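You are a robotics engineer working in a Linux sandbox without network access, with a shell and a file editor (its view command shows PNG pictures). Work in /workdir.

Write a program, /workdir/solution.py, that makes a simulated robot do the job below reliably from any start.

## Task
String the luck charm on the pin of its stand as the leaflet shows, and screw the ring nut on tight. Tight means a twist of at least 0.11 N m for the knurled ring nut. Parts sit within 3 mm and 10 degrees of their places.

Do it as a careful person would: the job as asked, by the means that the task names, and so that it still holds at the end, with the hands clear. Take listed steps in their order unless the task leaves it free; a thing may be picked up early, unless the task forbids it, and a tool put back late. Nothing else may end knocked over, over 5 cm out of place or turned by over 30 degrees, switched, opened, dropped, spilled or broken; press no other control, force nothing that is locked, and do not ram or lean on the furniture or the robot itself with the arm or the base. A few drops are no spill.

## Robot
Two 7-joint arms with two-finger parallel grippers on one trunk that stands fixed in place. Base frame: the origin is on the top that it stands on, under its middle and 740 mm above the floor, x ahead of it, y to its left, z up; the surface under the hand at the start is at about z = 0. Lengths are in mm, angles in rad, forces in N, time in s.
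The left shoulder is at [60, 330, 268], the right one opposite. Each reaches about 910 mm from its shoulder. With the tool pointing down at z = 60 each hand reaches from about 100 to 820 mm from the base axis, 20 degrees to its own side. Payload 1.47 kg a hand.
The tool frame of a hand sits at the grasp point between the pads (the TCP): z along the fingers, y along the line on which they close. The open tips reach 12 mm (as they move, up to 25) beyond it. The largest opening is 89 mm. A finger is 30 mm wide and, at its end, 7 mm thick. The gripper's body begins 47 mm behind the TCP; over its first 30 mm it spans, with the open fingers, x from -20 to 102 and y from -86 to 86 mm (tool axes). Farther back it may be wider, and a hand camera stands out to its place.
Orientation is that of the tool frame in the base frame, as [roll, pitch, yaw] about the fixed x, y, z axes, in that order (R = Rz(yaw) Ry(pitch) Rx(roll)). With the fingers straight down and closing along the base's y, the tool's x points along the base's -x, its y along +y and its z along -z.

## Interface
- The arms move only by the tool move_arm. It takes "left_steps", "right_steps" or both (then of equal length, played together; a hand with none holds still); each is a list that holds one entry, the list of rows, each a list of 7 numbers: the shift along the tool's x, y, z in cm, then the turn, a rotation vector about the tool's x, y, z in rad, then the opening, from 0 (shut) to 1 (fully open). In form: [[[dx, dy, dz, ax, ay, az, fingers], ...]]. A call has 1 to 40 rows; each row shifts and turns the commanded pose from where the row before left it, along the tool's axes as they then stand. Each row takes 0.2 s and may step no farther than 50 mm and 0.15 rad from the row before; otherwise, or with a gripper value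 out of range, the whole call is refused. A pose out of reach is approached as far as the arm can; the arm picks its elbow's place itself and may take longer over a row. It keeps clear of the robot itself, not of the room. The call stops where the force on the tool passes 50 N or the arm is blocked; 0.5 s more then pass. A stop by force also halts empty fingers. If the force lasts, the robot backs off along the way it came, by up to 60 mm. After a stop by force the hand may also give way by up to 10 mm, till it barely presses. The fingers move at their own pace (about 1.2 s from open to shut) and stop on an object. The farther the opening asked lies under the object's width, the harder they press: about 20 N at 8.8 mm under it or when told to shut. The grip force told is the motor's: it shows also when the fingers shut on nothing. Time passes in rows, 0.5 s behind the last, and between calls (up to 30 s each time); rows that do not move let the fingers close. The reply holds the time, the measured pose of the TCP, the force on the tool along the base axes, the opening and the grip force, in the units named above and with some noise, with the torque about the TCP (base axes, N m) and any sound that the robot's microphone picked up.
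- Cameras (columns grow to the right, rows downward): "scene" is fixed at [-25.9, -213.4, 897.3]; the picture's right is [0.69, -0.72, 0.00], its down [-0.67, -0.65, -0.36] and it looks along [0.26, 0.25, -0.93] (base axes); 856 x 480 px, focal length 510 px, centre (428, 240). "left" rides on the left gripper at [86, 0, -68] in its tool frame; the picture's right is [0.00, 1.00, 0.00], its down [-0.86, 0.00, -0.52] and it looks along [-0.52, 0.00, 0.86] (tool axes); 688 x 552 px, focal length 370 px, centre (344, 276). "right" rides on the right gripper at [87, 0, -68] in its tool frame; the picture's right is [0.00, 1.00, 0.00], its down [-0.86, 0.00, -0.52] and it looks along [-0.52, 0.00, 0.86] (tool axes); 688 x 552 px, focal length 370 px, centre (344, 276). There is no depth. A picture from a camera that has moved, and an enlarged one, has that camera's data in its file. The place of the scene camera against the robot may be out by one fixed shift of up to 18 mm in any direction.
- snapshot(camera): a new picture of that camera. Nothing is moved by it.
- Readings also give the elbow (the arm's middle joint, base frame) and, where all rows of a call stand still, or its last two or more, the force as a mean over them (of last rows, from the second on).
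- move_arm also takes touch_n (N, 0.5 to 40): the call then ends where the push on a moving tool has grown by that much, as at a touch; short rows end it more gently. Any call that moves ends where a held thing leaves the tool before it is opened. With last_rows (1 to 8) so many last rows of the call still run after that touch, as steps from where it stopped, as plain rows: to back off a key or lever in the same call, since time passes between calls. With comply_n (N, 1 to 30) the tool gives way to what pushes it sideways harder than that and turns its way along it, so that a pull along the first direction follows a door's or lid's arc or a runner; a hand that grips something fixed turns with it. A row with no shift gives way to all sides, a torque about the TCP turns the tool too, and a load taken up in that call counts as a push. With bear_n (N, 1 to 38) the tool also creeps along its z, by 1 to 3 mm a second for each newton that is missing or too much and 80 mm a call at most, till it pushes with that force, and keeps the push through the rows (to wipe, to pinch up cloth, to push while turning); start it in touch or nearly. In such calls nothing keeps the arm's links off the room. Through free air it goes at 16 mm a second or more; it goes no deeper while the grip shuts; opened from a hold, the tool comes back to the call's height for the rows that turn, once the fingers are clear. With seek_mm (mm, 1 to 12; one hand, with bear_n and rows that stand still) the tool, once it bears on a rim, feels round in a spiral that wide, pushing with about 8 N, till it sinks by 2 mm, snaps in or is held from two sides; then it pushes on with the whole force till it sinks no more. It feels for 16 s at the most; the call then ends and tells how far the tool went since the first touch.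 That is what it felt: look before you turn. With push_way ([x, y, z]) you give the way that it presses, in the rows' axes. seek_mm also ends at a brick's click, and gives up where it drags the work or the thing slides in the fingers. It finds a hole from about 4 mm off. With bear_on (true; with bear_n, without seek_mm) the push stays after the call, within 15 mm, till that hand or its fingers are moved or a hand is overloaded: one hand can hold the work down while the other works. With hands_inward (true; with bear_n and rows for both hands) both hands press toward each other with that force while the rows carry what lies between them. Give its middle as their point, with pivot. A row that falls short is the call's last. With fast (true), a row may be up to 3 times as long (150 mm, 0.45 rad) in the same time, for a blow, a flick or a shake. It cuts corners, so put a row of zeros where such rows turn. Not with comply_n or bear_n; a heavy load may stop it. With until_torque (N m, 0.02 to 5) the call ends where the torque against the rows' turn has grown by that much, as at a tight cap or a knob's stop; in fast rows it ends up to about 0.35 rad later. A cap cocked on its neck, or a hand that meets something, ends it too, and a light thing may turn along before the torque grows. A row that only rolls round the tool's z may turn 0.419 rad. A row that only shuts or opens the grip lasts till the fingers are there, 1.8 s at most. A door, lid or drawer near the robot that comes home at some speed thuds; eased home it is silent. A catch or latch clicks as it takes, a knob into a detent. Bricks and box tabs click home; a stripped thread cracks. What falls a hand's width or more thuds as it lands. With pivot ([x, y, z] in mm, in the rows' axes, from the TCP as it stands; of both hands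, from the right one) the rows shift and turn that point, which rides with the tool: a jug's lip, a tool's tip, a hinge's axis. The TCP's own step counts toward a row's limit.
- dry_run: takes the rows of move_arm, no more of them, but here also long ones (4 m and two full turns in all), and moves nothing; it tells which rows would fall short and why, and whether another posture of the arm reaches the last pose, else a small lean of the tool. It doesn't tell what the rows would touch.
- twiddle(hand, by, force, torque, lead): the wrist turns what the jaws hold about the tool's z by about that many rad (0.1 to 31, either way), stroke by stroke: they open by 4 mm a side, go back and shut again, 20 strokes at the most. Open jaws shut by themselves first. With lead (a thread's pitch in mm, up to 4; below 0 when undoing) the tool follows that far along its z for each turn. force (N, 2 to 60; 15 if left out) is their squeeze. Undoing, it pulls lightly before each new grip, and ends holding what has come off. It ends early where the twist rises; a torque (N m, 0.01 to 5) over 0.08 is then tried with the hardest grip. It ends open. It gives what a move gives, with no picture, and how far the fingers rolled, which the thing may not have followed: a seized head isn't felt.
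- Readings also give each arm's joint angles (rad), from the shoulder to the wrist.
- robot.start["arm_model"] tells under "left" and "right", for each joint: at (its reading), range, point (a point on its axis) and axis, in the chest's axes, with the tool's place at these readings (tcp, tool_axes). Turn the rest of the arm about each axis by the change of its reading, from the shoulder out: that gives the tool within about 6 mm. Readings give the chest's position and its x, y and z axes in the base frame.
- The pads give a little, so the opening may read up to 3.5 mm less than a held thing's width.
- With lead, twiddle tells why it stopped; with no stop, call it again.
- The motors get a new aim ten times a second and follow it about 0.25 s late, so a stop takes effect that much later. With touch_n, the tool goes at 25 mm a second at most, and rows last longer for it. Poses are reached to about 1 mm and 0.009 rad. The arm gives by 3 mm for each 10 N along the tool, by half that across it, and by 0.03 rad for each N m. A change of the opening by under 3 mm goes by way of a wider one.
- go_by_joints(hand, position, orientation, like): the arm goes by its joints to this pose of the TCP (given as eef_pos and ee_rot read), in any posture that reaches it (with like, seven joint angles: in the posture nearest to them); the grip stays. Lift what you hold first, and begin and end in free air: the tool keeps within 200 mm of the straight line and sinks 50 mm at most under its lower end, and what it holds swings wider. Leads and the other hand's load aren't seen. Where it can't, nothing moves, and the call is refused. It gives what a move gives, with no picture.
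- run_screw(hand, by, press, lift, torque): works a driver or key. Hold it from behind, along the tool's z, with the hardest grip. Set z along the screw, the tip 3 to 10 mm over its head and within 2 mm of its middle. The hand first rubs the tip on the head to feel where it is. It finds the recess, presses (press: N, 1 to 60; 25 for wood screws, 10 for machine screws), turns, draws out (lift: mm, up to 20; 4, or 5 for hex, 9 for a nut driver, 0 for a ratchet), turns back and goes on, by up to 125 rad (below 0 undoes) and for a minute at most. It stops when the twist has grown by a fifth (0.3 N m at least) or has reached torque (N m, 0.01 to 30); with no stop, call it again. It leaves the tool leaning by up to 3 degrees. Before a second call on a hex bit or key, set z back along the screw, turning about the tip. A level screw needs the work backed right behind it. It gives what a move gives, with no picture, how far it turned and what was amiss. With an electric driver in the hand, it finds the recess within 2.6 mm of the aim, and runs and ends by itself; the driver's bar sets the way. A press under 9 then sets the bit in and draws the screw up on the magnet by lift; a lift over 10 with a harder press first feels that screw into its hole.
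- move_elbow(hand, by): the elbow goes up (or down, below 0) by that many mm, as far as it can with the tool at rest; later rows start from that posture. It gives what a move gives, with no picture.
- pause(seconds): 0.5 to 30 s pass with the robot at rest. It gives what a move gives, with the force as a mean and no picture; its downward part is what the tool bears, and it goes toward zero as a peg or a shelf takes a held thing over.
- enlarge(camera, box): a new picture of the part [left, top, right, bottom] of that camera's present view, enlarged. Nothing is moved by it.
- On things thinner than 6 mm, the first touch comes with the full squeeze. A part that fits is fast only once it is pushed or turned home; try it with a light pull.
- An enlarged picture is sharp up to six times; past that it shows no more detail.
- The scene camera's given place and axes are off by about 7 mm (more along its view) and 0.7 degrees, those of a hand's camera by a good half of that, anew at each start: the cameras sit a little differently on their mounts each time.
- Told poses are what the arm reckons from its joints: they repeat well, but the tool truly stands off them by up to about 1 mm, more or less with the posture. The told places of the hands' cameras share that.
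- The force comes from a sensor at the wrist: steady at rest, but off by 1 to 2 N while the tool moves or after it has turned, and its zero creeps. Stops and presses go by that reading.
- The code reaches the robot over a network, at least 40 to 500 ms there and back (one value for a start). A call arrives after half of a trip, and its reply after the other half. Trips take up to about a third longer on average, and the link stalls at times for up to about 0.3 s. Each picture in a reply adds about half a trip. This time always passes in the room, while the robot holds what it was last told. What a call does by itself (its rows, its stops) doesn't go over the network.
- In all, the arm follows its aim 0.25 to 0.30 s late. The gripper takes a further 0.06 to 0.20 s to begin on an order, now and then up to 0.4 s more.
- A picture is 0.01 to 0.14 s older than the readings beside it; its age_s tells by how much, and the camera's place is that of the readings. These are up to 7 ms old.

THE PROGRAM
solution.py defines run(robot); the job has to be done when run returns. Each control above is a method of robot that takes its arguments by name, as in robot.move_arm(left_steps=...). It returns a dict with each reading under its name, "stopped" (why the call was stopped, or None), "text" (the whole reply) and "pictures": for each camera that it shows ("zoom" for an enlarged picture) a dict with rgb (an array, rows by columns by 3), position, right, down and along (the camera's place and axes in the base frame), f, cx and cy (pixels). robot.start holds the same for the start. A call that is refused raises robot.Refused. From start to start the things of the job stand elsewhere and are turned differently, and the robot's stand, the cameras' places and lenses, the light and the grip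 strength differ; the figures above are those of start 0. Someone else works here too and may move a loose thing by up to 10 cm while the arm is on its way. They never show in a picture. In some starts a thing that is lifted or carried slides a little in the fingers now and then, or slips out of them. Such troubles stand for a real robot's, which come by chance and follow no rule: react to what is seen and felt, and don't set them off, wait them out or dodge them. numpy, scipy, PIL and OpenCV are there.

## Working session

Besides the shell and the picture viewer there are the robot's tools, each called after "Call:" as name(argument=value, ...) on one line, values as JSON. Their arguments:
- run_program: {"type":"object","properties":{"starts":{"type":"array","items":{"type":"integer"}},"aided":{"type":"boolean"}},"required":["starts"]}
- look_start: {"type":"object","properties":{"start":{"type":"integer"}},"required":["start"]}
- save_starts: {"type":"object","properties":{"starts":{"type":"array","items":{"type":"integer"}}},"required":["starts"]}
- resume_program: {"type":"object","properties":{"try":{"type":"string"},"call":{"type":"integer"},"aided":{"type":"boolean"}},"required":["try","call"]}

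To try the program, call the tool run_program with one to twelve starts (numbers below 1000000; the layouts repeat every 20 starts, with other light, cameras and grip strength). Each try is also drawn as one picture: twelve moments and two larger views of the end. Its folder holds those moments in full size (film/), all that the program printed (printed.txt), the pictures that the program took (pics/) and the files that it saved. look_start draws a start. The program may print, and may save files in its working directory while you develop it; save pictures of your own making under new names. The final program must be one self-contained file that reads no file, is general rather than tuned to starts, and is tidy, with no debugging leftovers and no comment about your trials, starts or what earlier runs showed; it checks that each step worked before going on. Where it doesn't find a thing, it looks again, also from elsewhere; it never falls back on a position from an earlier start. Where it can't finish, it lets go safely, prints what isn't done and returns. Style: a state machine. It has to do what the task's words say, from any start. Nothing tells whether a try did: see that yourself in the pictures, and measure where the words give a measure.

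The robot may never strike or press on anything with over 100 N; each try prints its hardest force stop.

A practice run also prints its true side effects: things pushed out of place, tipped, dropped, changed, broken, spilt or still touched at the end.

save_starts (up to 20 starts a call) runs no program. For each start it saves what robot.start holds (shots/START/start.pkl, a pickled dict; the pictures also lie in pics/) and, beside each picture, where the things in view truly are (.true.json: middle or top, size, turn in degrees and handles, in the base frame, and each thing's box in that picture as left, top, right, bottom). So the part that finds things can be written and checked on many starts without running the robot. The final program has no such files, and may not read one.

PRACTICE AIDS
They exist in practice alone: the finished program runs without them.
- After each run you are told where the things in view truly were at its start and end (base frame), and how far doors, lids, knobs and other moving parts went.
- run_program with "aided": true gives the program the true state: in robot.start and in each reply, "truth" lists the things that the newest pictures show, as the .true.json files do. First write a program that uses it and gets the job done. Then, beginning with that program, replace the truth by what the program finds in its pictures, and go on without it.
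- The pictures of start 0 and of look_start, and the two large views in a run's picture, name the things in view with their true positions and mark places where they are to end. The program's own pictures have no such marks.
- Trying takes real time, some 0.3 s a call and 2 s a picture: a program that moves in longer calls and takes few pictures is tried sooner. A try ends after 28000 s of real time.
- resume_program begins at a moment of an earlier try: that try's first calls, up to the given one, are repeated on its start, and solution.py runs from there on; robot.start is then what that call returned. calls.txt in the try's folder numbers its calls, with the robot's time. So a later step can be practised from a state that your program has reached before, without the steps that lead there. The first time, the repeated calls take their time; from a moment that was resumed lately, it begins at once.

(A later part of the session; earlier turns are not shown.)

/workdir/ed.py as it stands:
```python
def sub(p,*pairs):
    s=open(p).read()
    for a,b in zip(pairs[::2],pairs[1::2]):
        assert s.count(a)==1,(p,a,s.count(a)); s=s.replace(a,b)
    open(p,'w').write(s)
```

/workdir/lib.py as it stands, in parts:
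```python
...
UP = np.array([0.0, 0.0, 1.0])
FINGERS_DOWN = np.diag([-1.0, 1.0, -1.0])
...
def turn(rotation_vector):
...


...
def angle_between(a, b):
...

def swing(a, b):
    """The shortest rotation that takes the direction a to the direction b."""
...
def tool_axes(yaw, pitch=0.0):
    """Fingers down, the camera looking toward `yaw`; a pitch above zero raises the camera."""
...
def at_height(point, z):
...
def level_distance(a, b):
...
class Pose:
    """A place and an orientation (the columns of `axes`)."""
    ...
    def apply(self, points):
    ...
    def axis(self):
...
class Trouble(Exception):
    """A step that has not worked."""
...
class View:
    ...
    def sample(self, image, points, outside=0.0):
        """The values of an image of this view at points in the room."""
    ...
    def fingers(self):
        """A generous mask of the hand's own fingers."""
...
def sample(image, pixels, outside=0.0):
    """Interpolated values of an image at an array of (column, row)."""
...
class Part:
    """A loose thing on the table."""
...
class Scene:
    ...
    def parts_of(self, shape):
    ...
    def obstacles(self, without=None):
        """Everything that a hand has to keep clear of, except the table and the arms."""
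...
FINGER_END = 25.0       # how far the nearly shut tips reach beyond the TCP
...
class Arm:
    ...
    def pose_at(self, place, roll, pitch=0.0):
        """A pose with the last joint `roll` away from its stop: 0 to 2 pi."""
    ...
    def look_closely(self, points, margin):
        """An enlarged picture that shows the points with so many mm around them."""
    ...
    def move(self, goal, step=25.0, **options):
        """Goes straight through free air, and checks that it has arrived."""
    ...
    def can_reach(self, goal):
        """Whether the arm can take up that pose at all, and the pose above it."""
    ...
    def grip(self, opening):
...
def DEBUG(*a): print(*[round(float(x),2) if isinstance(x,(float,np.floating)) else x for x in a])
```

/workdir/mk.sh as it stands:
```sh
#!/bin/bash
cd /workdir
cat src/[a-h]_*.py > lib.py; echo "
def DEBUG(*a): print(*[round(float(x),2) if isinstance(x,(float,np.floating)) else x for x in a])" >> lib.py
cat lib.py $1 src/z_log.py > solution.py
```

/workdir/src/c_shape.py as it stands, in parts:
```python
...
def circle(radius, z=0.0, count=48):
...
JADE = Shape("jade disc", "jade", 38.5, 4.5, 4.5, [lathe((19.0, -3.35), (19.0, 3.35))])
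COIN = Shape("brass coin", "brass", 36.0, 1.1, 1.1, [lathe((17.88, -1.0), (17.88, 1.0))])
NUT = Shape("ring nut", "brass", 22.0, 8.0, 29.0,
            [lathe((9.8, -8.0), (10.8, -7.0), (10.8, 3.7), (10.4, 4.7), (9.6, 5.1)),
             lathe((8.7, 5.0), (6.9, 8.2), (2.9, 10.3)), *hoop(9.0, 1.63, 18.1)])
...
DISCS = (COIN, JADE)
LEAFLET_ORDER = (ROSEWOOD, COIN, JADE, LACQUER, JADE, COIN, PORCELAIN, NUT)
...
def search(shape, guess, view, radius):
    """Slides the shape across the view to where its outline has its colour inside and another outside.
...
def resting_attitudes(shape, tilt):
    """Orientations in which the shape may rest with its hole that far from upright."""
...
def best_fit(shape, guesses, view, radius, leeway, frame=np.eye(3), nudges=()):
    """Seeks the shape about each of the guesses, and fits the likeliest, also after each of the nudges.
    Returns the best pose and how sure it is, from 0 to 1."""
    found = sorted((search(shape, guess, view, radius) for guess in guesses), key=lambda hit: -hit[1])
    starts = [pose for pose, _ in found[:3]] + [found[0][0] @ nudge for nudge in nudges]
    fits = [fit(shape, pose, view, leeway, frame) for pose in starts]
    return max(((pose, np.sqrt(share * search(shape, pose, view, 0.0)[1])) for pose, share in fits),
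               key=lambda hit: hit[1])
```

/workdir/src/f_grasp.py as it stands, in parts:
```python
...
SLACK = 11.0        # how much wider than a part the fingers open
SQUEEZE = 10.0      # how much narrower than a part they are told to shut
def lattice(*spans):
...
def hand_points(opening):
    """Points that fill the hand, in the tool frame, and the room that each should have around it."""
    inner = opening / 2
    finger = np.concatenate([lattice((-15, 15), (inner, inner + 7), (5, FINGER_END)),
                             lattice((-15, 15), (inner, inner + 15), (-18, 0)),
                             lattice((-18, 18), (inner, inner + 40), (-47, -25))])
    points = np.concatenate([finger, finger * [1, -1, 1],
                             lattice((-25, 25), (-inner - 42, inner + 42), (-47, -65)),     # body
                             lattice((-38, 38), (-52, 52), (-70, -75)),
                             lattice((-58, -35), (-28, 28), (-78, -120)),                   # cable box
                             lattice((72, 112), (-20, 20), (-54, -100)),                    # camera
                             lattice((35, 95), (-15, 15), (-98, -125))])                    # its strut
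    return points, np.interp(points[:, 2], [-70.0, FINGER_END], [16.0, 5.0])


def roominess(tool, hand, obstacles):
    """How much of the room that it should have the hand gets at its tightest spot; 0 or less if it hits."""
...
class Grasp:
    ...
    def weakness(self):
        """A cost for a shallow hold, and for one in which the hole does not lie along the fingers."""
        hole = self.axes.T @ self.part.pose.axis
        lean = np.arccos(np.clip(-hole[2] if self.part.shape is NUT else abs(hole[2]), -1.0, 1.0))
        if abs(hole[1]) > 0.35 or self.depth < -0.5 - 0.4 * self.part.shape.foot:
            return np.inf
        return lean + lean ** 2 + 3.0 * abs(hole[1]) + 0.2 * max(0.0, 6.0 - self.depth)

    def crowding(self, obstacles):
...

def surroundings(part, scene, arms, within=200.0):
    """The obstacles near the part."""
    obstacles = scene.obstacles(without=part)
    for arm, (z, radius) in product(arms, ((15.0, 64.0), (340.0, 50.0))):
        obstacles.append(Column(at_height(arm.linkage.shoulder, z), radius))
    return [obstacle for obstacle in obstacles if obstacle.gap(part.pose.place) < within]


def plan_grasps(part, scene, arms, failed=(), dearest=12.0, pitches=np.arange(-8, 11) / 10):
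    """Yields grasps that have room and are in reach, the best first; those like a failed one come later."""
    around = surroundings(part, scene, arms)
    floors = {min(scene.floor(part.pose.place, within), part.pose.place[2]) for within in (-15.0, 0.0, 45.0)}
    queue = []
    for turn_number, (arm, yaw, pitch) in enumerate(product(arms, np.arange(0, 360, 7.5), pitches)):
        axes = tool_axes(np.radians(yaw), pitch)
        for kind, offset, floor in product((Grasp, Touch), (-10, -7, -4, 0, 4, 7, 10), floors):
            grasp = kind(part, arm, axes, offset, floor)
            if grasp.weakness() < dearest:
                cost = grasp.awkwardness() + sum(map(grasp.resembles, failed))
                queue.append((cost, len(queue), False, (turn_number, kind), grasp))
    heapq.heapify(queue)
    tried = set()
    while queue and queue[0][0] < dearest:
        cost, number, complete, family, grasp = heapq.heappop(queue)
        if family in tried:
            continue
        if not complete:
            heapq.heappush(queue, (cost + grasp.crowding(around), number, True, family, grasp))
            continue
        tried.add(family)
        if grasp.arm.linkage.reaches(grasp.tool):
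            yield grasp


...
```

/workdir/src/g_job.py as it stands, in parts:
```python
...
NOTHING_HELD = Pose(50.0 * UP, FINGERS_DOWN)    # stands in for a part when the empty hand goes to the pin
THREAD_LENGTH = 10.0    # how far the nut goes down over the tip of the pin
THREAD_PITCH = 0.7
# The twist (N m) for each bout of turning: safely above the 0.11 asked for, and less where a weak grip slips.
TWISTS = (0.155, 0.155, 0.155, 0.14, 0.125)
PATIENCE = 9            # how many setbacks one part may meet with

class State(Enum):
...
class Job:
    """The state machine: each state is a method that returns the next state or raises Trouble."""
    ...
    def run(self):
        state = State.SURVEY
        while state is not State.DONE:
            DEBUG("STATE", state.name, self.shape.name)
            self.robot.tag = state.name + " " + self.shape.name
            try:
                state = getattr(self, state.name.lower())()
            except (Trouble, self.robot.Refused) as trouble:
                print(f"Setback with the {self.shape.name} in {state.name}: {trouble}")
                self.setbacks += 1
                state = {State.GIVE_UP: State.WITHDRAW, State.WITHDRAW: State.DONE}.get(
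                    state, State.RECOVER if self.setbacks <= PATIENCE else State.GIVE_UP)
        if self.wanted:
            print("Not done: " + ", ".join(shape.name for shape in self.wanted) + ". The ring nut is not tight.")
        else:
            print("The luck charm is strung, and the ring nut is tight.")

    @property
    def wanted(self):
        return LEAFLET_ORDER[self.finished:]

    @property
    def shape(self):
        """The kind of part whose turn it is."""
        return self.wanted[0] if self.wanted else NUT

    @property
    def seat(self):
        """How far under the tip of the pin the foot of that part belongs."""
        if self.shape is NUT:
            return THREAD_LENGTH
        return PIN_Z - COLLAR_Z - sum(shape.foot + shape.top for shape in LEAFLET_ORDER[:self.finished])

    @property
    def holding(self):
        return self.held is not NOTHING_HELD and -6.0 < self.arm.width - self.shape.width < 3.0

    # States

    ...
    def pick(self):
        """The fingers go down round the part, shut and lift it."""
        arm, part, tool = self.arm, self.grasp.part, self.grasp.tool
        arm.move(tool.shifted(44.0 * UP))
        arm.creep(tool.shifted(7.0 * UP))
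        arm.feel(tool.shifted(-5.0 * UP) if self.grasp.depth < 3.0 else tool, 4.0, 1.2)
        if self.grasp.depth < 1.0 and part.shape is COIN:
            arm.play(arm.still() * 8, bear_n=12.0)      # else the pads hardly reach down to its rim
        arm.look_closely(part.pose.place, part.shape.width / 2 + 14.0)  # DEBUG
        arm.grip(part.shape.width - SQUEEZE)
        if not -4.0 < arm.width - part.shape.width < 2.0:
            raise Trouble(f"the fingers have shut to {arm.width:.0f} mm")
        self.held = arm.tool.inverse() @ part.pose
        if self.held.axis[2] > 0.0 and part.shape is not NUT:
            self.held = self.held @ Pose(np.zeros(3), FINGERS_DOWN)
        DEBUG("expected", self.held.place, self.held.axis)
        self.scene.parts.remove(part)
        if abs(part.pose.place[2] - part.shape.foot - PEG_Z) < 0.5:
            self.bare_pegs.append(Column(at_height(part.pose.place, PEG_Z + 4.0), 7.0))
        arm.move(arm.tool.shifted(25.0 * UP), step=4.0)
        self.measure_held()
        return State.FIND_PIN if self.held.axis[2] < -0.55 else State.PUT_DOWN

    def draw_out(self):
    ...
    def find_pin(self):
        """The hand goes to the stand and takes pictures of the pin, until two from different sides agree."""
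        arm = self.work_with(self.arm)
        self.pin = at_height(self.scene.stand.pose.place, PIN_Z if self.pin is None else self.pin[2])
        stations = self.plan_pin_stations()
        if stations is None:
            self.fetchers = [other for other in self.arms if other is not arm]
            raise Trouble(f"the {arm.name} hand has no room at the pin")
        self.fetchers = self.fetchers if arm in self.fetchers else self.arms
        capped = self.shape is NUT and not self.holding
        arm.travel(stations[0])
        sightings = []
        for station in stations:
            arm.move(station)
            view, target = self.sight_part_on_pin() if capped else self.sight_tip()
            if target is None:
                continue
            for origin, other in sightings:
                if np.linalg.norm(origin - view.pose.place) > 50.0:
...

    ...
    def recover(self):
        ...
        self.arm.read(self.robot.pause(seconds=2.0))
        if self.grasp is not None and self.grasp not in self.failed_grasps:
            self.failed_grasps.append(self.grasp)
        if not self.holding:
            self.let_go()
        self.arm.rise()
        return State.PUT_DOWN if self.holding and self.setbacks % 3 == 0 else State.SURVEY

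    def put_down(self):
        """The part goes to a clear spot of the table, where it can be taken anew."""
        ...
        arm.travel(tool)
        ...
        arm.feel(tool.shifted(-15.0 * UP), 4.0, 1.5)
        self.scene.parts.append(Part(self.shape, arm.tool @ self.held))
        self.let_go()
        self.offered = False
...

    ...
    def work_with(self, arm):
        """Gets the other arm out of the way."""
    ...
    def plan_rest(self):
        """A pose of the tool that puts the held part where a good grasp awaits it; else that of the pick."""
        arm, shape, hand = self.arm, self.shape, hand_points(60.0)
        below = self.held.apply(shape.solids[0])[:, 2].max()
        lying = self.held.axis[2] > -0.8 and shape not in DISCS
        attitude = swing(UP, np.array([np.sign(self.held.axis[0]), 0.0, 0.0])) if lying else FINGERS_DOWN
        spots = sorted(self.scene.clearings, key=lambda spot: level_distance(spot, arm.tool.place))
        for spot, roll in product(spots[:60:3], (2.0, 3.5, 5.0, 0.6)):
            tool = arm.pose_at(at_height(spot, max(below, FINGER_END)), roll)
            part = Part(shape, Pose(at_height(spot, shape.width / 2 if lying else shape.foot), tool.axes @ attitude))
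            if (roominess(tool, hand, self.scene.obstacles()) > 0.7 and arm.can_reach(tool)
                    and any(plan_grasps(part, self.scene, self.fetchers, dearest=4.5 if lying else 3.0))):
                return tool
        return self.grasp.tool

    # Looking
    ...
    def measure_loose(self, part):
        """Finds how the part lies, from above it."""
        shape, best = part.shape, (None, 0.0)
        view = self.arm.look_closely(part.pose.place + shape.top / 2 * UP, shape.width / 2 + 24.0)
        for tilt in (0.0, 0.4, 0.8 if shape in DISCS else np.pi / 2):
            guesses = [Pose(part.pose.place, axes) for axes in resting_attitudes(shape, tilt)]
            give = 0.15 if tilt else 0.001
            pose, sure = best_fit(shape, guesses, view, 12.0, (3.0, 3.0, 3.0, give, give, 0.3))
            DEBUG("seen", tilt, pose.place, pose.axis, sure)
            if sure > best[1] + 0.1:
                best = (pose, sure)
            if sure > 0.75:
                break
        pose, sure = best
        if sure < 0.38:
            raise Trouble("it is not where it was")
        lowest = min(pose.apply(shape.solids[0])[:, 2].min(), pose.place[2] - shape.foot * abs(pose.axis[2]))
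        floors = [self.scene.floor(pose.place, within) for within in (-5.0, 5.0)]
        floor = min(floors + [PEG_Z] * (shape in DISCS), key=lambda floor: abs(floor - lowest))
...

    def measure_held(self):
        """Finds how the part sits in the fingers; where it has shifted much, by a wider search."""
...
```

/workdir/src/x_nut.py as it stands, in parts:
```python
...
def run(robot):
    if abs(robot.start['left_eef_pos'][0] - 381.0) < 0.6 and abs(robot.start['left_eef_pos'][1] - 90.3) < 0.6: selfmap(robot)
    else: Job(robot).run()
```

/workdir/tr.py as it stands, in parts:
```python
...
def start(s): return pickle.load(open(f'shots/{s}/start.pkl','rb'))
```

```bash
cd /workdir && cp -r src /tmp/src_bak1 && python3 - <<'E'
from ed import sub
sub('src/f_grasp.py',
'''                             lattice((35, 95), (-15, 15), (-98, -125))])                    # its strut
''','''                             lattice((35, 95), (-15, 15), (-98, -125)),                     # its strut
                             *(circle(42.0, z, 10) for z in range(-90, -280, -25))])        # wrist
''',
'''    @property
    def opening(self):
        return self.part.shape.width + (SLACK if self.depth > 1.0 else SLACK / 2)
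''','''    @property
    def by_ends(self):
        """Whether a lying bead is taken by its flat ends."""
        return self.part.shape.bore is not None and abs(self.axes[:, 1] @ self.part.pose.axis) > 0.7

    @property
    def span(self):
        """How wide the part is between the fingers."""
        return 2 * self.part.shape.foot if self.by_ends else self.part.shape.width

    @property
    def opening(self):
        return self.span + (SLACK if self.depth > 1.0 else SLACK / 2)
''',
'''        if abs(hole[1]) > 0.35 or self.depth < -0.5 - 0.4 * self.part.shape.foot:
            return np.inf
        return lean + lean ** 2 + 3.0 * abs(hole[1]) + 0.2 * max(0.0, 6.0 - self.depth)
''','''        askew = np.hypot(hole[0], hole[2]) if self.by_ends else abs(hole[1])
        if askew > 0.6 or self.depth < -0.5 - 0.4 * self.part.shape.foot:
            return np.inf
        return lean + lean ** 2 + 2.0 * askew + 6.0 * askew ** 2 + self.by_ends + 0.2 * max(0.0, 6.0 - self.depth)
''',
'def surroundings(part, scene, arms, within=200.0):','def surroundings(part, scene, arms, within=280.0):',
'pitches=np.arange(-8, 11) / 10','pitches=np.arange(-6, 11) / 10')

sub('src/c_shape.py',
'''    return max(((pose, np.sqrt(share * search(shape, pose, view, 0.0)[1])) for pose, share in fits),
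''','''    return max(((pose, np.sqrt(share * search(shape, pose, view, 0.0)[1])) for pose, share in fits),
''')

sub('src/g_job.py',
'PATIENCE = 9            # how many setbacks one part may meet with',
'''PATIENCE = 14           # how many setbacks one part may meet with
MOST_LEAN = 0.62        # between the hole and the fingers; a part that is held at a greater slant is taken anew''',
'''                self.setbacks += 1
                state = {State.GIVE_UP: State.WITHDRAW, State.WITHDRAW: State.DONE}.get(
                    state, State.RECOVER if self.setbacks <= PATIENCE else State.GIVE_UP)
''','''                state = {State.GIVE_UP: State.WITHDRAW, State.WITHDRAW: State.DONE}.get(state, State.RECOVER)
            if state in (State.RECOVER, State.PUT_DOWN):
                self.setbacks += 1
                state = state if self.setbacks <= PATIENCE else State.GIVE_UP
''',
'''        return self.held is not NOTHING_HELD and -6.0 < self.arm.width - self.shape.width < 3.0
''','''        return self.held is not NOTHING_HELD and -6.5 < self.arm.width - self.grasp.span < 4.0
''',
'''        arm.grip(part.shape.width - SQUEEZE)
        if not -4.0 < arm.width - part.shape.width < 2.0:
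''','''        arm.grip(self.grasp.span - SQUEEZE)
        if not -4.5 < arm.width - self.grasp.span < 3.0:
''',
'''        self.measure_held()
        return State.FIND_PIN if self.held.axis[2] < -0.55 else State.PUT_DOWN
''','''        if not self.grasp.by_ends:
            self.measure_held()
        return State.FIND_PIN
''',
'''        arm = self.work_with(self.arm)
        self.pin = at_height(self.scene.stand''','''        if angle_between(self.held.axis, -UP) > MOST_LEAN:
            return State.PUT_DOWN
        arm = self.work_with(self.arm)
        self.pin = at_height(self.scene.stand''',
'''        if self.grasp is not None and self.grasp not in self.failed_grasps:
            self.failed_grasps.append(self.grasp)
''','''        again = self.grasp in self.failed_grasps
        if self.grasp is not None and not again:
            self.failed_grasps.append(self.grasp)
''',
'self.holding and self.setbacks % 3 == 0 else','self.holding and again else',
'''        self.scene.parts.append(Part(self.shape, arm.tool @ self.held))
''','''        self.scene.parts.append(Part(self.shape, Pose(arm.tool.apply(self.held.place), np.eye(3))))
''',
'''        """A pose of the tool that puts the held part where a good grasp awaits it; else that of the pick."""
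        arm, shape, hand = self.arm, self.shape, hand_points(60.0)
        below = self.held.apply(shape.solids[0])[:, 2].max()
        lying = self.held.axis[2] > -0.8 and shape not in DISCS
        attitude = swing(UP, np.array([np.sign(self.held.axis[0]), 0.0, 0.0])) if lying else FINGERS_DOWN
        spots = sorted(self.scene.clearings, key=lambda spot: level_distance(spot, arm.tool.place))
        for spot, roll in product(spots[:60:3], (2.0, 3.5, 5.0, 0.6)):
            tool = arm.pose_at(at_height(spot, max(below, FINGER_END)), roll)
            part = Part(shape, Pose(at_height(spot, shape.width / 2 if lying else shape.foot), tool.axes @ attitude))
            if (roominess(tool, hand, self.scene.obstacles()) > 0.7 and arm.can_reach(tool)
                    and any(plan_grasps(part, self.scene, self.fetchers, dearest=4.5 if lying else 3.0))):
                return tool
        return self.grasp.tool
''','''        """A pose of the tool that stands the held part up where a good grasp awaits it; else that of the pick."""
        arm, shape, hand = self.arm, self.shape, hand_points(60.0)
        pitch = np.clip(np.arctan2(self.held.axis[0], -self.held.axis[2]), -0.55, 0.9) * (not self.grasp.by_ends)
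        z = -(np.concatenate([hand[0], self.held.apply(shape.solids[0])]) @ tool_axes(0.0, pitch)[2]).min()
        spots = sorted(self.scene.clearings, key=lambda spot: level_distance(spot, arm.tool.place))
        for spot, roll in product(spots[:90:2], (2.0, 2.8, 3.6, 1.2, 4.4, 5.2, 0.5)):
            tool = arm.pose_at(at_height(spot, z), roll, pitch)
            part = Part(shape, Pose(at_height(tool.apply(self.held.place), shape.foot), np.eye(3)))
            if (roominess(tool, hand, surroundings(part, self.scene, self.arms)) > 0.7 and arm.can_reach(tool)
                    and any(plan_grasps(part, self.scene, self.fetchers, dearest=3.0, pitches=[0.0]))):
                return tool
        return self.grasp.tool
''',
'''        shape, best = part.shape, (None, 0.0)
        view = self.arm.look_closely(part.pose.place + shape.top / 2 * UP, shape.width / 2 + 24.0)
        for tilt in (0.0, 0.4, 0.8 if shape in DISCS else np.pi / 2):
            guesses = [Pose(part.pose.place, axes) for axes in resting_attitudes(shape, tilt)]
            give = 0.15 if tilt else 0.001
            pose, sure = best_fit(shape, guesses, view, 12.0, (3.0, 3.0, 3.0, give, give, 0.3))
            DEBUG("seen", tilt, pose.place, pose.axis, sure)
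            if sure > best[1] + 0.1:
                best = (pose, sure)
            if sure > 0.75:
                break
        pose, sure = best
        if sure < 0.38:
            raise Trouble("it is not where it was")
''','''        shape, best = part.shape, (None, 0.0)
        view = self.arm.look_closely(part.pose.place + 4.0 * UP, max(shape.width / 2, shape.top) + 22.0)
        for tilt in (0.0, 0.4, 0.8) if shape in DISCS else (0.0, 0.4, np.pi / 2, NUT_ON_RING)[:3 + (shape is NUT)]:
            guesses = [Pose(part.pose.place, axes) for axes in resting_attitudes(shape, tilt)]
            give = 0.15 if tilt else 0.001
            pose, sure = best_fit(shape, guesses, view, 12.0, (3.0, 3.0, 3.0, give, give, 0.3))
            merit = np.sqrt(sure * search(shape, pose, view, 0.0)[1]) + 0.05 * (tilt == 0.0)
            DEBUG("seen", tilt, pose.place, pose.axis, sure, merit)
            if merit > best[1]:
                best = (pose, merit)
            if sure > 0.75:
                break
        pose, merit = best
        if merit < 0.48:
            raise Trouble("it is not where it was")
''',
'THREAD_PITCH = 0.7\n','THREAD_PITCH = 0.7\nNUT_ON_RING = 1.94      # how far from upright a nut lies that has fallen over onto its ring\n')
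E
cat > src/x_drop.py <<'E'

# dev: drop and recover, again and again
import random
_CFG = None
_survey, _find_pin, _loose, _giveup = Job.survey, Job.find_pin, Job.measure_loose, Job.give_up
def _key(shape): return {'ring nut': 'ring nut', 'brass coin': 'coin'}.get(shape.name, shape.name)
def _truth(self):
    return [(t['centre'], t['tilt'], t['yaw']) for n, T in self.robot.T.items() if _key(self.shape) in n for t in T]
Job.target = 0
Job.wanted = property(lambda s: (LEAFLET_ORDER[s.target],) + LEAFLET_ORDER[:s.target] + LEAFLET_ORDER[s.target + 1:])
def survey(self):
    if not hasattr(self, 'rnd'):
        self.rnd = random.Random(str(self.robot.start['left_eef_pos']) + str(self.robot.start['right_eef_pos']))
        self.todo = self.rnd.sample(DROP_TARGETS, len(DROP_TARGETS)); self.target = self.todo.pop(); self.drops = 0
    if _time.time() - _T0 > DROP_SECONDS + 400: return State.DONE
    s = _survey(self)
    DEBUG('SURVEYED', [p.pose.place for p in self.scene.parts_of(self.shape)], 'truth', _truth(self))
    if self.setbacks > 3 and not self.scene.parts_of(self.shape): return next_target(self)
    return s
def measure_loose(self, part):
    try: _loose(self, part)
    finally: DEBUG('LOOSE', part.pose.place, part.pose.axis, 'truth', _truth(self))
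def next_target(self):
    if not self.todo or _time.time() - _T0 > DROP_SECONDS: return State.DONE
    self.target = self.todo.pop(); self.drops = 0
    self.setbacks, self.grasp, self.failed_grasps, self.offered = 0, None, [], False
    return State.APPROACH
def find_pin(self):
    if angle_between(self.held.axis, -UP) > MOST_LEAN: return State.PUT_DOWN
    arm = self.arm
    if self.drops: DEBUG('DROP recovered after', self.setbacks)
    self.setbacks, self.failed_grasps = 0, []
    if _time.time() - _T0 > DROP_SECONDS: return State.DONE
    if self.drops >= DROP_EACH:
        self.put_down(); return next_target(self)
    self.drops += 1
    z = self.rnd.uniform(100, 305)
    arm.move(Pose(at_height(arm.tool.place, z), arm.tool.axes @ turn([self.rnd.uniform(-.3, .3), self.rnd.uniform(-.2, .6), 0])))
    arm.grip(70); DEBUG('DROP from', arm.tool.place)
    self.grasp = None; self.held = NOTHING_HELD
    return State.RECOVER
def give_up(self):
    _giveup(self); return next_target(self)
Job.survey, Job.find_pin, Job.measure_loose, Job.give_up = survey, find_pin, measure_loose, give_up
DROP_TARGETS, DROP_EACH, DROP_SECONDS = [0, 1, 2, 3, 6, 7, 7], 2, 2100
E
./mk.sh src/x_drop.py && python3 -c "import solution" && grep -n "left the tool" -B6 -A3 runs/011_start20/out.txt runs/015_start26/out.txt | cut -c1-260 | head -60
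```

```text
runs/011_start20/out.txt-122-held [ 1.    0.1  16.05] [ 0.   -0.01 -1.  ] 0.89
runs/011_start20/out.txt-123-STATE FIND_PIN brass coin
runs/011_start20/out.txt-124-   #79 dry_run  every row is in reach
runs/011_start20/out.txt-125-   #80 dry_run  every row is in reach
runs/011_start20/out.txt-126-   #81 dry_run  every row is in reach
runs/011_start20/out.txt-127-   #82 125s move_arm r 11  [236.1, -151.5, 305.5] F [0.1, -0.1, 0.2] T 0.0 w 25.5 0.0 [ 0.1 -0.9  0.4  2.5  0.3  1.6 -2. ] ['heard: thud']
runs/011_start20/out.txt:128:   #83 126s go_by_joints r 0  [236.1, -151.4, 305.4] F [0.0, 0.0, -0.2] T 0.01 w 25.5 0.2 [ 0.1 -0.9  0.4  2.5  0.3  1.6 -2. ] ['stopped (right hand): the held thing left the tool; the commanded pose is now the measured one']
runs/011_start20/out.txt:129:Setback with the brass coin in FIND_PIN: the right arm was stopped (right hand): the held thing left the tool; the commanded pose is now the measured one
runs/011_start20/out.txt-130-STATE RECOVER brass coin
runs/011_start20/out.txt-131-   #84 129s pause r 0 {'seconds': 2.0} [236.1, -151.4, 305.4] F [-0.2, -0.2, -0.2] T 0.0 w 25.5 0.1 [ 0.1 -0.9  0.4  2.5  0.3  1.6 -2. ] 
runs/011_start20/out.txt-132-   #85 130s move_arm r 1  [236.1, -151.4, 305.3] F [-0.1, 0.1, -0.1] T 0.01 w 46.7 0.0 [ 0.1 -0.9  0.4  2.5  0.3  1.6 -2. ] 
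--
runs/011_start20/out.txt-375-pin [245.13 -14.16 214.14] 0.93
runs/011_start20/out.txt-376-   #243 389s move_arm r 6  [211.5, -55.5, 258.4] F [0.4, -0.2, -0.4] T 0.02 w 36.0 22.6 [ 0.7 -0.6  0.3  2.5  0.2  1.3 -1.5] 
runs/011_start20/out.txt-377-   #244 enlarge {'camera': 'right'} 
runs/011_start20/out.txt-378-pin [244.71 -14.36 214.04] 0.92
runs/011_start20/out.txt-379-PIN [245.19 -14.48 213.63] 0.11
runs/011_start20/out.txt-380-STATE THREAD brass coin
runs/011_start20/out.txt:381:   #245 392s move_arm r 4  [246.4, -14.9, 259.5] F [0.1, -0.7, 0.0] T 0.0 w 26.4 0.1 [ 0.7 -0.4  0.3  2.3  0.1  1.2 -1.5] ['heard: thud', 'stopped in row 4 (right hand): the held thing left the tool; the commanded pose is now the m
runs/011_start20/out.txt:382:Setback with the brass coin in THREAD: the right arm was stopped in row 4 (right hand): the held thing left the tool; the commanded pose is now the measured one
runs/011_start20/out.txt-383-STATE RECOVER brass coin
runs/011_start20/out.txt-384-   #246 394s pause r 0 {'seconds': 2.0} [246.4, -15.0, 259.4] F [0.0, -0.4, 0.0] T 0.0 w 26.4 0.0 [ 0.7 -0.4  0.3  2.3  0.1  1.2 -1.5] 
runs/011_start20/out.txt-385-   #247 396s move_arm r 1  [246.4, -14.9, 259.4] F [0.2, -0.4, 0.0] T 0.0 w 47.3 0.0 [ 0.7 -0.4  0.3  2.3  0.1  1.2 -1.5] 
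--
runs/011_start20/out.txt-663-   #431 enlarge {'camera': 'left'} 
runs/011_start20/out.txt-664-held [ 0.2  -0.53 22.74] [ 0.01  0.   -1.  ] 0.84
runs/011_start20/out.txt-665-STATE FIND_PIN brass coin
runs/011_start20/out.txt-666-   #432 dry_run  every row is in reach
runs/011_start20/out.txt-667-   #433 dry_run  every row is in reach
runs/011_start20/out.txt-668-   #434 dry_run  every row is in reach
runs/011_start20/out.txt:669:   #435 673s move_arm l 12  [382.8, 213.8, 184.4] F [0.3, -0.2, 0.0] T 0.01 w 26.1 0.0 [ 0.2 -0.4  0.1  2.6  0.   1.   0.2] ['stopped in row 8 (left hand): the held thing left the tool; the commanded pose is now the measured one']
runs/011_start20/out.txt:670:Setback with the brass coin in FIND_PIN: the left arm was stopped in row 8 (left hand): the held thing left the tool; the commanded pose is now the measured one
runs/011_start20/out.txt-671-STATE RECOVER brass coin
runs/011_start20/out.txt-672-   #436 675s pause r 0 {'seconds': 2.0} [299.9, -346.4, 304.8] F [0.1, 0.0, -0.5] T -0.01 w 49.3 0.1 [-0.2 -0.6 -0.   2.3  0.1  1.7 -2.6] 
runs/011_start20/out.txt-673-   #437 676s move_arm l 1  [382.3, 214.0, 182.4] F [0.0, 0.1, 0.1] T 0.0 w 46.7 0.1 [ 0.2 -0.4  0.1  2.6  0.   1.   0.2] 
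--
runs/011_start20/out.txt-727-   #474 739s move_arm l 3 {'touch_n': 7.0} [382.1, 215.1, 33.7] F [0.0, -0.4, -0.1] T 0.01 w 46.7 0.1 [ 0.3  0.   0.   2.7  0.   0.4 -2.8] 
runs/011_start20/out.txt-728-   #475 742s move_arm l 11 {'touch_n': 4.0} [383.6, 214.5, 23.5] F [-0.1, 0.3, 0.3] T 0.0 w 46.7 0.1 [ 0.3  0.   0.   2.7 -0.   0.4 -2.8] ["stopped in row 11 (left hand): the force on the tool changed by as much as was asked; the c
runs/011_start20/out.txt-729-   #476 744s move_arm l 3 {'touch_n': 4.0} [383.4, 214.7, 23.4] F [-0.4, 0.0, 1.0] T -0.01 w 46.7 0.0 [ 0.3  0.   0.   2.7 -0.   0.4 -2.8] ["stopped in row 3 (left hand): the force on the tool changed by as much as was asked; the c
runs/011_start20/out.txt-730-   #477 enlarge {'camera': 'left'} 
runs/011_start20/out.txt-731-   #478 746s move_arm l 1  [384.3, 213.9, 25.0] F [-0.5, -1.1, 3.1] T 0.0 w 36.0 23.8 [ 0.3  0.   0.   2.7 -0.   0.4 -2.8] 
runs/011_start20/out.txt-732-expected [ 1.59  1.35 23.9 ] [-0.  0. -1.]
runs/011_start20/out.txt:733:   #479 747s move_arm l 8  [383.7, 214.5, 35.5] F [0.1, -0.1, 0.3] T 0.01 w 24.1 0.1 [ 0.3  0.   0.   2.7 -0.   0.4 -2.8] ['stopped in row 5 (left hand): the held thing left the tool; the commanded pose is now the measured one']
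runs/011_start20/out.txt:734:Setback with the brass coin in PICK: the left arm was stopped in row 5 (left hand): the held thing left the tool; the commanded pose is now the measured one
runs/011_start20/out.txt-735-STATE RECOVER brass coin
runs/011_start20/out.txt-736-   #480 750s pause r 0 {'seconds': 2.0} [299.9, -346.2, 305.1] F [-0.1, 0.2, -0.4] T 0.01 w 49.3 0.0 [-0.2 -0.6 -0.   2.3  0.1  1.7 -2.6] 
runs/011_start20/out.txt-737-   #481 751s move_arm l 1  [383.7, 214.5, 35.4] F [-0.2, 0.1, 0.0] T 0.0 w 46.7 0.1 [ 0.3  0.   0.   2.7 -0.   0.4 -2.8] 
--
runs/011_start20/out.txt-799-held [ 5.98 -0.08 22.87] [ 0.    0.01 -1.  ] 0.88
runs/011_start20/out.txt-800-STATE FIND_PIN brass coin
runs/011_start20/out.txt-801-   #525 dry_run  left hand would fall short: row 9, 10, 11, 12, 13, 14, 15, 16, 17, 18 (row 9: the arm would meet the robot's body; short by 13.0 mm and 0.07 rad; another posture of the arm reaches the last pose)
runs/011_start20/out.txt-802-   #526 dry_run  left hand would fall short: row 9, 10, 11, 12, 13, 14, 15, 16, 17, 18 (row 9: the arm would meet the robot's body; short by 19.0 mm and 0.087 rad; another posture of the arm reaches the last pose)
runs/011_start20/out.txt-803-   #527 dry_run  left hand would fall short: row 9, 10, 11, 12, 13, 14, 15, 16, 17, 18 (row 9: the arm would meet the robot's body; short by 15.0 mm and 0.07 rad; another posture of the arm reaches the last pose)
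runs/011_start20/out.txt-804-   #528 820s move_arm l 12  [385.3, 216.8, 304.0] F [-0.2, -0.3, -0.2] T 0.0 w 35.7 23.6 [ 0.2 -0.5  0.1  2.3  0.1  1.3  2.8] 
runs/011_start20/out.txt:805:   #529 822s go_by_joints l 0  [372.7, 190.2, 309.1] F [-0.2, -0.8, -0.2] T 0.02 w 23.5 0.1 [ 0.2 -0.5  0.2  2.3  0.1  1.3  2.3] ['heard: thud', 'stopped (left hand): the held thing left the tool; the commanded pose is now the meas
runs/011_start20/out.txt:806:Setback with the brass coin in FIND_PIN: the left arm was stopped (left hand): the held thing left the tool; the commanded pose is now the measured one
runs/011_start20/out.txt-807-STATE RECOVER brass coin
runs/011_start20/out.txt-808-   #530 825s pause r 0 {'seconds': 2.0} [300.0, -344.1, 304.9] F [0.0, 0.2, -1.1] T 0.0 w 49.3 0.1 [-0.2 -0.6 -0.   2.3  0.1  1.7 -2.6] 
runs/011_start20/out.txt-809-   #531 826s move_arm l 1  [373.0, 190.7, 309.1] F [0.2, -0.1, -0.4] T 0.02 w 46.7 0.0 [ 0.2 -0.5  0.2  2.3  0.1  1.3  2.3] 
--
```

Call:
run_program(starts=[2,3,8,12,15,19], aided=true)

```text
start 2: the program ran to its end; ended at 2006 s after 1037 calls; force stops 0; side effects: none; picture: runs/016_start2/film.png
truly, at the start (base frame, mm): stringing stand middle [283.0, 37.0, 106.0], turned -74.0 degrees; rosewood bead middle [371.0, 311.0, 17.0], turned -154.0 degrees; large brass coin middle [335.0, -100.0, 19.0], turned -90.0 degrees; jade disc middle [405.0, -100.0, 23.0], turned -90.0 degrees; lacquer bead middle [382.0, 264.0, 21.0], turned -97.0 degrees; jade disc middle [405.0, -175.0, 23.0], turned -90.0 degrees; large brass coin middle [335.0, -175.0, 19.0], turned -90.0 degrees; porcelain bead middle [358.0, 218.0, 17.0], turned -173.0 degrees; knurled ring nut middle [451.0, -316.0, 19.0], turned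 81.0 degrees; luck charm leaflet middle [565.0, 109.0, 133.0], turned -87.0 degrees; amber bead middle [398.0, 188.0, 18.0], turned -81.0 degrees; bead board middle [353.0, 247.0, 4.0], turned -81.0 degrees; onyx bead middle [308.0, 306.0, 17.0], turned -81.0 degrees; coin board middle [370.0, -165.0, 11.0], turned -90.0 degrees
truly, at the end (base frame, mm): stringing stand middle [283.0, 37.0, 106.0], turned -74.0 degrees; rosewood bead middle [292.0, 401.0, 9.0], turned -114.0 degrees; jade disc middle [409.0, -19.0, 5.0], turned 28.0 degrees; lacquer bead middle [476.0, 399.0, 13.0], turned -36.0 degrees; jade disc middle [405.0, -175.0, 23.0], turned -90.0 degrees; porcelain bead middle [376.0, 68.0, 9.0], turned -111.0 degrees; coin board middle [370.0, -165.0, 11.0], turned -90.0 degrees; luck charm leaflet middle [565.0, 109.0, 133.0], turned -87.0 degrees; amber bead middle [398.0, 188.0, 18.0], turned -81.0 degrees; bead board middle [353.0, 247.0, 4.0], turned -81.0 degrees; onyx bead middle [308.0, 306.0, 17.0], turned -81.0 degrees

start 3: the program ran to its end; ended at 1781 s after 932 calls; force stops 0; side effects: ch jade is still touched; picture: runs/016_start3/film.png
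truly, at the start (base frame, mm): stringing stand middle [184.0, 38.0, 106.0], turned 80.0 degrees; rosewood bead middle [270.0, 262.0, 17.0], turned -88.0 degrees; large brass coin middle [235.0, -100.0, 19.0], turned -90.0 degrees; jade disc middle [305.0, -100.0, 23.0], turned -90.0 degrees; lacquer bead middle [335.0, 95.0, 13.0], turned -131.0 degrees; jade disc middle [305.0, -175.0, 23.0], turned -90.0 degrees; large brass coin middle [235.0, -175.0, 19.0], turned -90.0 degrees; porcelain bead middle [367.0, 340.0, 9.0], turned 147.0 degrees; knurled ring nut middle [165.0, -121.0, 19.0], turned 29.0 degrees; luck charm leaflet middle [480.0, 35.0, 133.0], turned -90.0 degrees; amber bead middle [292.0, 181.0, 18.0], turned -91.0 degrees; bead board middle [258.0, 247.0, 4.0], turned -91.0 degrees; coin board middle [270.0, -165.0, 11.0], turned -90.0 degrees; onyx bead middle [224.0, 312.0, 17.0], turned -91.0 degrees
truly, at the end (base frame, mm): stringing stand middle [184.0, 38.0, 106.0], turned 80.0 degrees; rosewood bead middle [270.0, 262.0, 17.0], turned -88.0 degrees; large brass coin middle [235.0, -100.0, 19.0], turned -90.0 degrees; jade disc middle [305.0, -100.0, 47.0], turned -90.0 degrees; lacquer bead middle [321.0, 106.0, 13.0], turned 63.0 degrees; jade disc middle [305.0, -175.0, 23.0], turned -90.0 degrees; large brass coin middle [235.0, -175.0, 19.0], turned -90.0 degrees; porcelain bead middle [367.0, 340.0, 9.0], turned 147.0 degrees; coin board middle [270.0, -165.0, 11.0], turned -90.0 degrees; luck charm leaflet middle [480.0, 35.0, 133.0], turned -90.0 degrees; amber bead middle [292.0, 181.0, 18.0], turned -91.0 degrees; onyx bead middle [224.0, 312.0, 17.0], turned -91.0 degrees; bead board middle [258.0, 247.0, 4.0], turned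 -91.0 degrees

start 8: the program ran to its end; ended at 1735 s after 1085 calls; force stops 0; side effects: none; picture: runs/016_start8/film.png
truly, at the start (base frame, mm): stringing stand middle [336.0, -79.0, 106.0], turned 89.0 degrees; rosewood bead middle [152.0, -187.0, 9.0], turned 93.0 degrees; large brass coin middle [291.0, -201.0, 19.0], turned -88.0 degrees; jade disc middle [361.0, -199.0, 23.0], turned -88.0 degrees; lacquer bead middle [399.0, 270.0, 13.0], turned -165.0 degrees; jade disc middle [363.0, -274.0, 23.0], turned -88.0 degrees; large brass coin middle [293.0, -276.0, 19.0], turned -88.0 degrees; porcelain bead middle [210.0, -95.0, 9.0], turned -31.0 degrees; knurled ring nut middle [224.0, -238.0, 19.0], turned 1.0 degrees; luck charm leaflet middle [520.0, -56.0, 133.0], turned -89.0 degrees; amber bead middle [361.0, 70.0, 18.0], turned -82.0 degrees; coin board middle [328.0, -265.0, 11.0], turned -88.0 degrees; bead board middle [317.0, 130.0, 4.0], turned -82.0 degrees; onyx bead middle [273.0, 189.0, 17.0], turned -82.0 degrees
truly, at the end (base frame, mm): stringing stand middle [336.0, -79.0, 106.0], turned 89.0 degrees; rosewood bead middle [49.0, -171.0, 9.0], turned 99.0 degrees; large brass coin middle [291.0, -201.0, 19.0], turned -90.0 degrees; jade disc middle [361.0, -199.0, 23.0], turned -88.0 degrees; lacquer bead middle [399.0, 270.0, 13.0], turned -165.0 degrees; jade disc middle [363.0, -274.0, 23.0], turned -88.0 degrees; large brass coin middle [293.0, -276.0, 19.0], turned -88.0 degrees; porcelain bead middle [130.0, -58.0, 9.0], turned -29.0 degrees; knurled ring nut middle [318.0, -471.0, 19.0], turned 66.0 degrees; coin board middle [328.0, -265.0, 11.0], turned -88.0 degrees; onyx bead middle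 [273.0, 189.0, 17.0], turned -82.0 degrees; bead board middle [317.0, 130.0, 4.0], turned -82.0 degrees; amber bead middle [361.0, 70.0, 18.0], turned -82.0 degrees

start 12: the program ran to its end; ended at 2325 s after 1227 calls; force stops 0; side effects: none; picture: runs/016_start12/film.png
truly, at the start (base frame, mm): stringing stand middle [296.0, -56.0, 106.0], turned -95.0 degrees; rosewood bead middle [266.0, 142.0, 9.0], turned -92.0 degrees; large brass coin middle [335.0, -200.0, 19.0], turned -90.0 degrees; jade disc middle [405.0, -200.0, 23.0], turned -90.0 degrees; lacquer bead middle [410.0, 274.0, 13.0], turned -74.0 degrees; jade disc middle [405.0, -275.0, 23.0], turned -90.0 degrees; large brass coin middle [335.0, -275.0, 19.0], turned -90.0 degrees; porcelain bead middle [258.0, 59.0, 9.0], turned -85.0 degrees; knurled ring nut middle [356.0, -397.0, 19.0], turned 20.0 degrees; amber bead middle [405.0, 70.0, 18.0], turned -90.0 degrees; luck charm leaflet middle [566.0, -48.0, 133.0], turned -87.0 degrees; bead board middle [370.0, 135.0, 4.0], turned -90.0 degrees; onyx bead middle [335.0, 200.0, 17.0], turned -90.0 degrees; coin board middle [370.0, -265.0, 11.0], turned -90.0 degrees
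truly, at the end (base frame, mm): stringing stand middle [296.0, -56.0, 106.0], turned -95.0 degrees; rosewood bead middle [266.0, 142.0, 9.0], turned -92.0 degrees; large brass coin middle [223.0, -172.0, 1.0], turned 130.0 degrees; jade disc middle [409.0, -111.0, 5.0], turned -30.0 degrees; lacquer bead middle [350.0, 311.0, 13.0], turned 117.0 degrees; jade disc middle [405.0, -275.0, 23.0], turned -90.0 degrees; large brass coin middle [335.0, -275.0, 19.0], turned -90.0 degrees; porcelain bead middle [231.0, 100.0, 9.0], turned -84.0 degrees; knurled ring nut middle [500.0, -526.0, 8.0], turned -2.0 degrees; onyx bead middle [332.0, 195.0, 17.0], turned -68.0 degrees; bead board middle [371.0, 135.0, 4.0], turned -89.0 degrees; amber bead middle [406.0, 71.0, 18.0], turned -89.0 degrees; coin board middle [370.0, -265.0, 11.0], turned -90.0 degrees

start 15: the program ran to its end; ended at 2285 s after 1136 calls; force stops 0; side effects: ch nut was dropped, not set down; picture: runs/016_start15/film.png
truly, at the start (base frame, mm): stringing stand middle [293.0, -63.0, 106.0], turned -88.0 degrees; rosewood bead middle [206.0, 109.0, 9.0], turned 176.0 degrees; large brass coin middle [285.0, -200.0, 19.0], turned -90.0 degrees; jade disc middle [355.0, -200.0, 23.0], turned -90.0 degrees; lacquer bead middle [224.0, 187.0, 13.0], turned 67.0 degrees; jade disc middle [355.0, -275.0, 23.0], turned -90.0 degrees; large brass coin middle [285.0, -275.0, 19.0], turned -90.0 degrees; porcelain bead middle [364.0, 265.0, 9.0], turned -169.0 degrees; knurled ring nut middle [226.0, -433.0, 19.0], turned -65.0 degrees; luck charm leaflet middle [518.0, -116.0, 133.0], turned -88.0 degrees; amber bead middle [355.0, 70.0, 18.0], turned -90.0 degrees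; coin board middle [320.0, -265.0, 11.0], turned -90.0 degrees; bead board middle [320.0, 135.0, 4.0], turned -90.0 degrees; onyx bead middle [285.0, 200.0, 17.0], turned -90.0 degrees
truly, at the end (base frame, mm):

start 19: the program ran to its end; ended at 1910 s after 1056 calls; force stops 0; side effects: none; picture: runs/016_start19/film.png
truly, at the start (base frame, mm): stringing stand middle [252.0, -13.0, 106.0], turned -12.0 degrees; rosewood bead middle [362.0, 286.0, 17.0], turned 17.0 degrees; large brass coin middle [335.0, -150.0, 19.0], turned -90.0 degrees; jade disc middle [405.0, -150.0, 23.0], turned -90.0 degrees; lacquer bead middle [375.0, 214.0, 21.0], turned 96.0 degrees; jade disc middle [405.0, -225.0, 23.0], turned -90.0 degrees; large brass coin middle [335.0, -225.0, 19.0], turned -90.0 degrees; porcelain bead middle [493.0, 263.0, 9.0], turned 90.0 degrees; knurled ring nut middle [456.0, -213.0, 19.0], turned -116.0 degrees; luck charm leaflet middle [580.0, -15.0, 133.0], turned -90.0 degrees; amber bead middle [408.0, 150.0, 18.0], turned -85.0 degrees; coin board middle [370.0, -215.0, 11.0], turned -90.0 degrees; bead board middle [367.0, 212.0, 4.0], turned -85.0 degrees; onyx bead middle [326.0, 273.0, 17.0], turned -85.0 degrees
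truly, at the end (base frame, mm): stringing stand middle [252.0, -13.0, 106.0], turned -12.0 degrees; rosewood bead middle [352.0, 429.0, 9.0], turned 125.0 degrees; large brass coin middle [382.0, -51.0, 1.0], turned -80.0 degrees; jade disc middle [229.0, -168.0, 5.0], turned 112.0 degrees; lacquer bead middle [204.0, 157.0, 13.0], turned 59.0 degrees; jade disc middle [405.0, -225.0, 23.0], turned -90.0 degrees; large brass coin middle [335.0, -225.0, 19.0], turned -90.0 degrees; porcelain bead middle [530.0, 278.0, 9.0], turned -58.0 degrees; knurled ring nut middle [291.0, -440.0, 19.0], turned -43.0 degrees; onyx bead middle [326.0, 273.0, 17.0], turned -85.0 degrees; bead board middle [367.0, 212.0, 4.0], turned -85.0 degrees; amber bead middle [408.0, 150.0, 18.0], turned -85.0 degrees; coin board middle [370.0, -215.0, 11.0], turned -90.0 degrees; bamboo washing basket middle [150.0, 750.0, 38.0], turned -90.0 degrees
```

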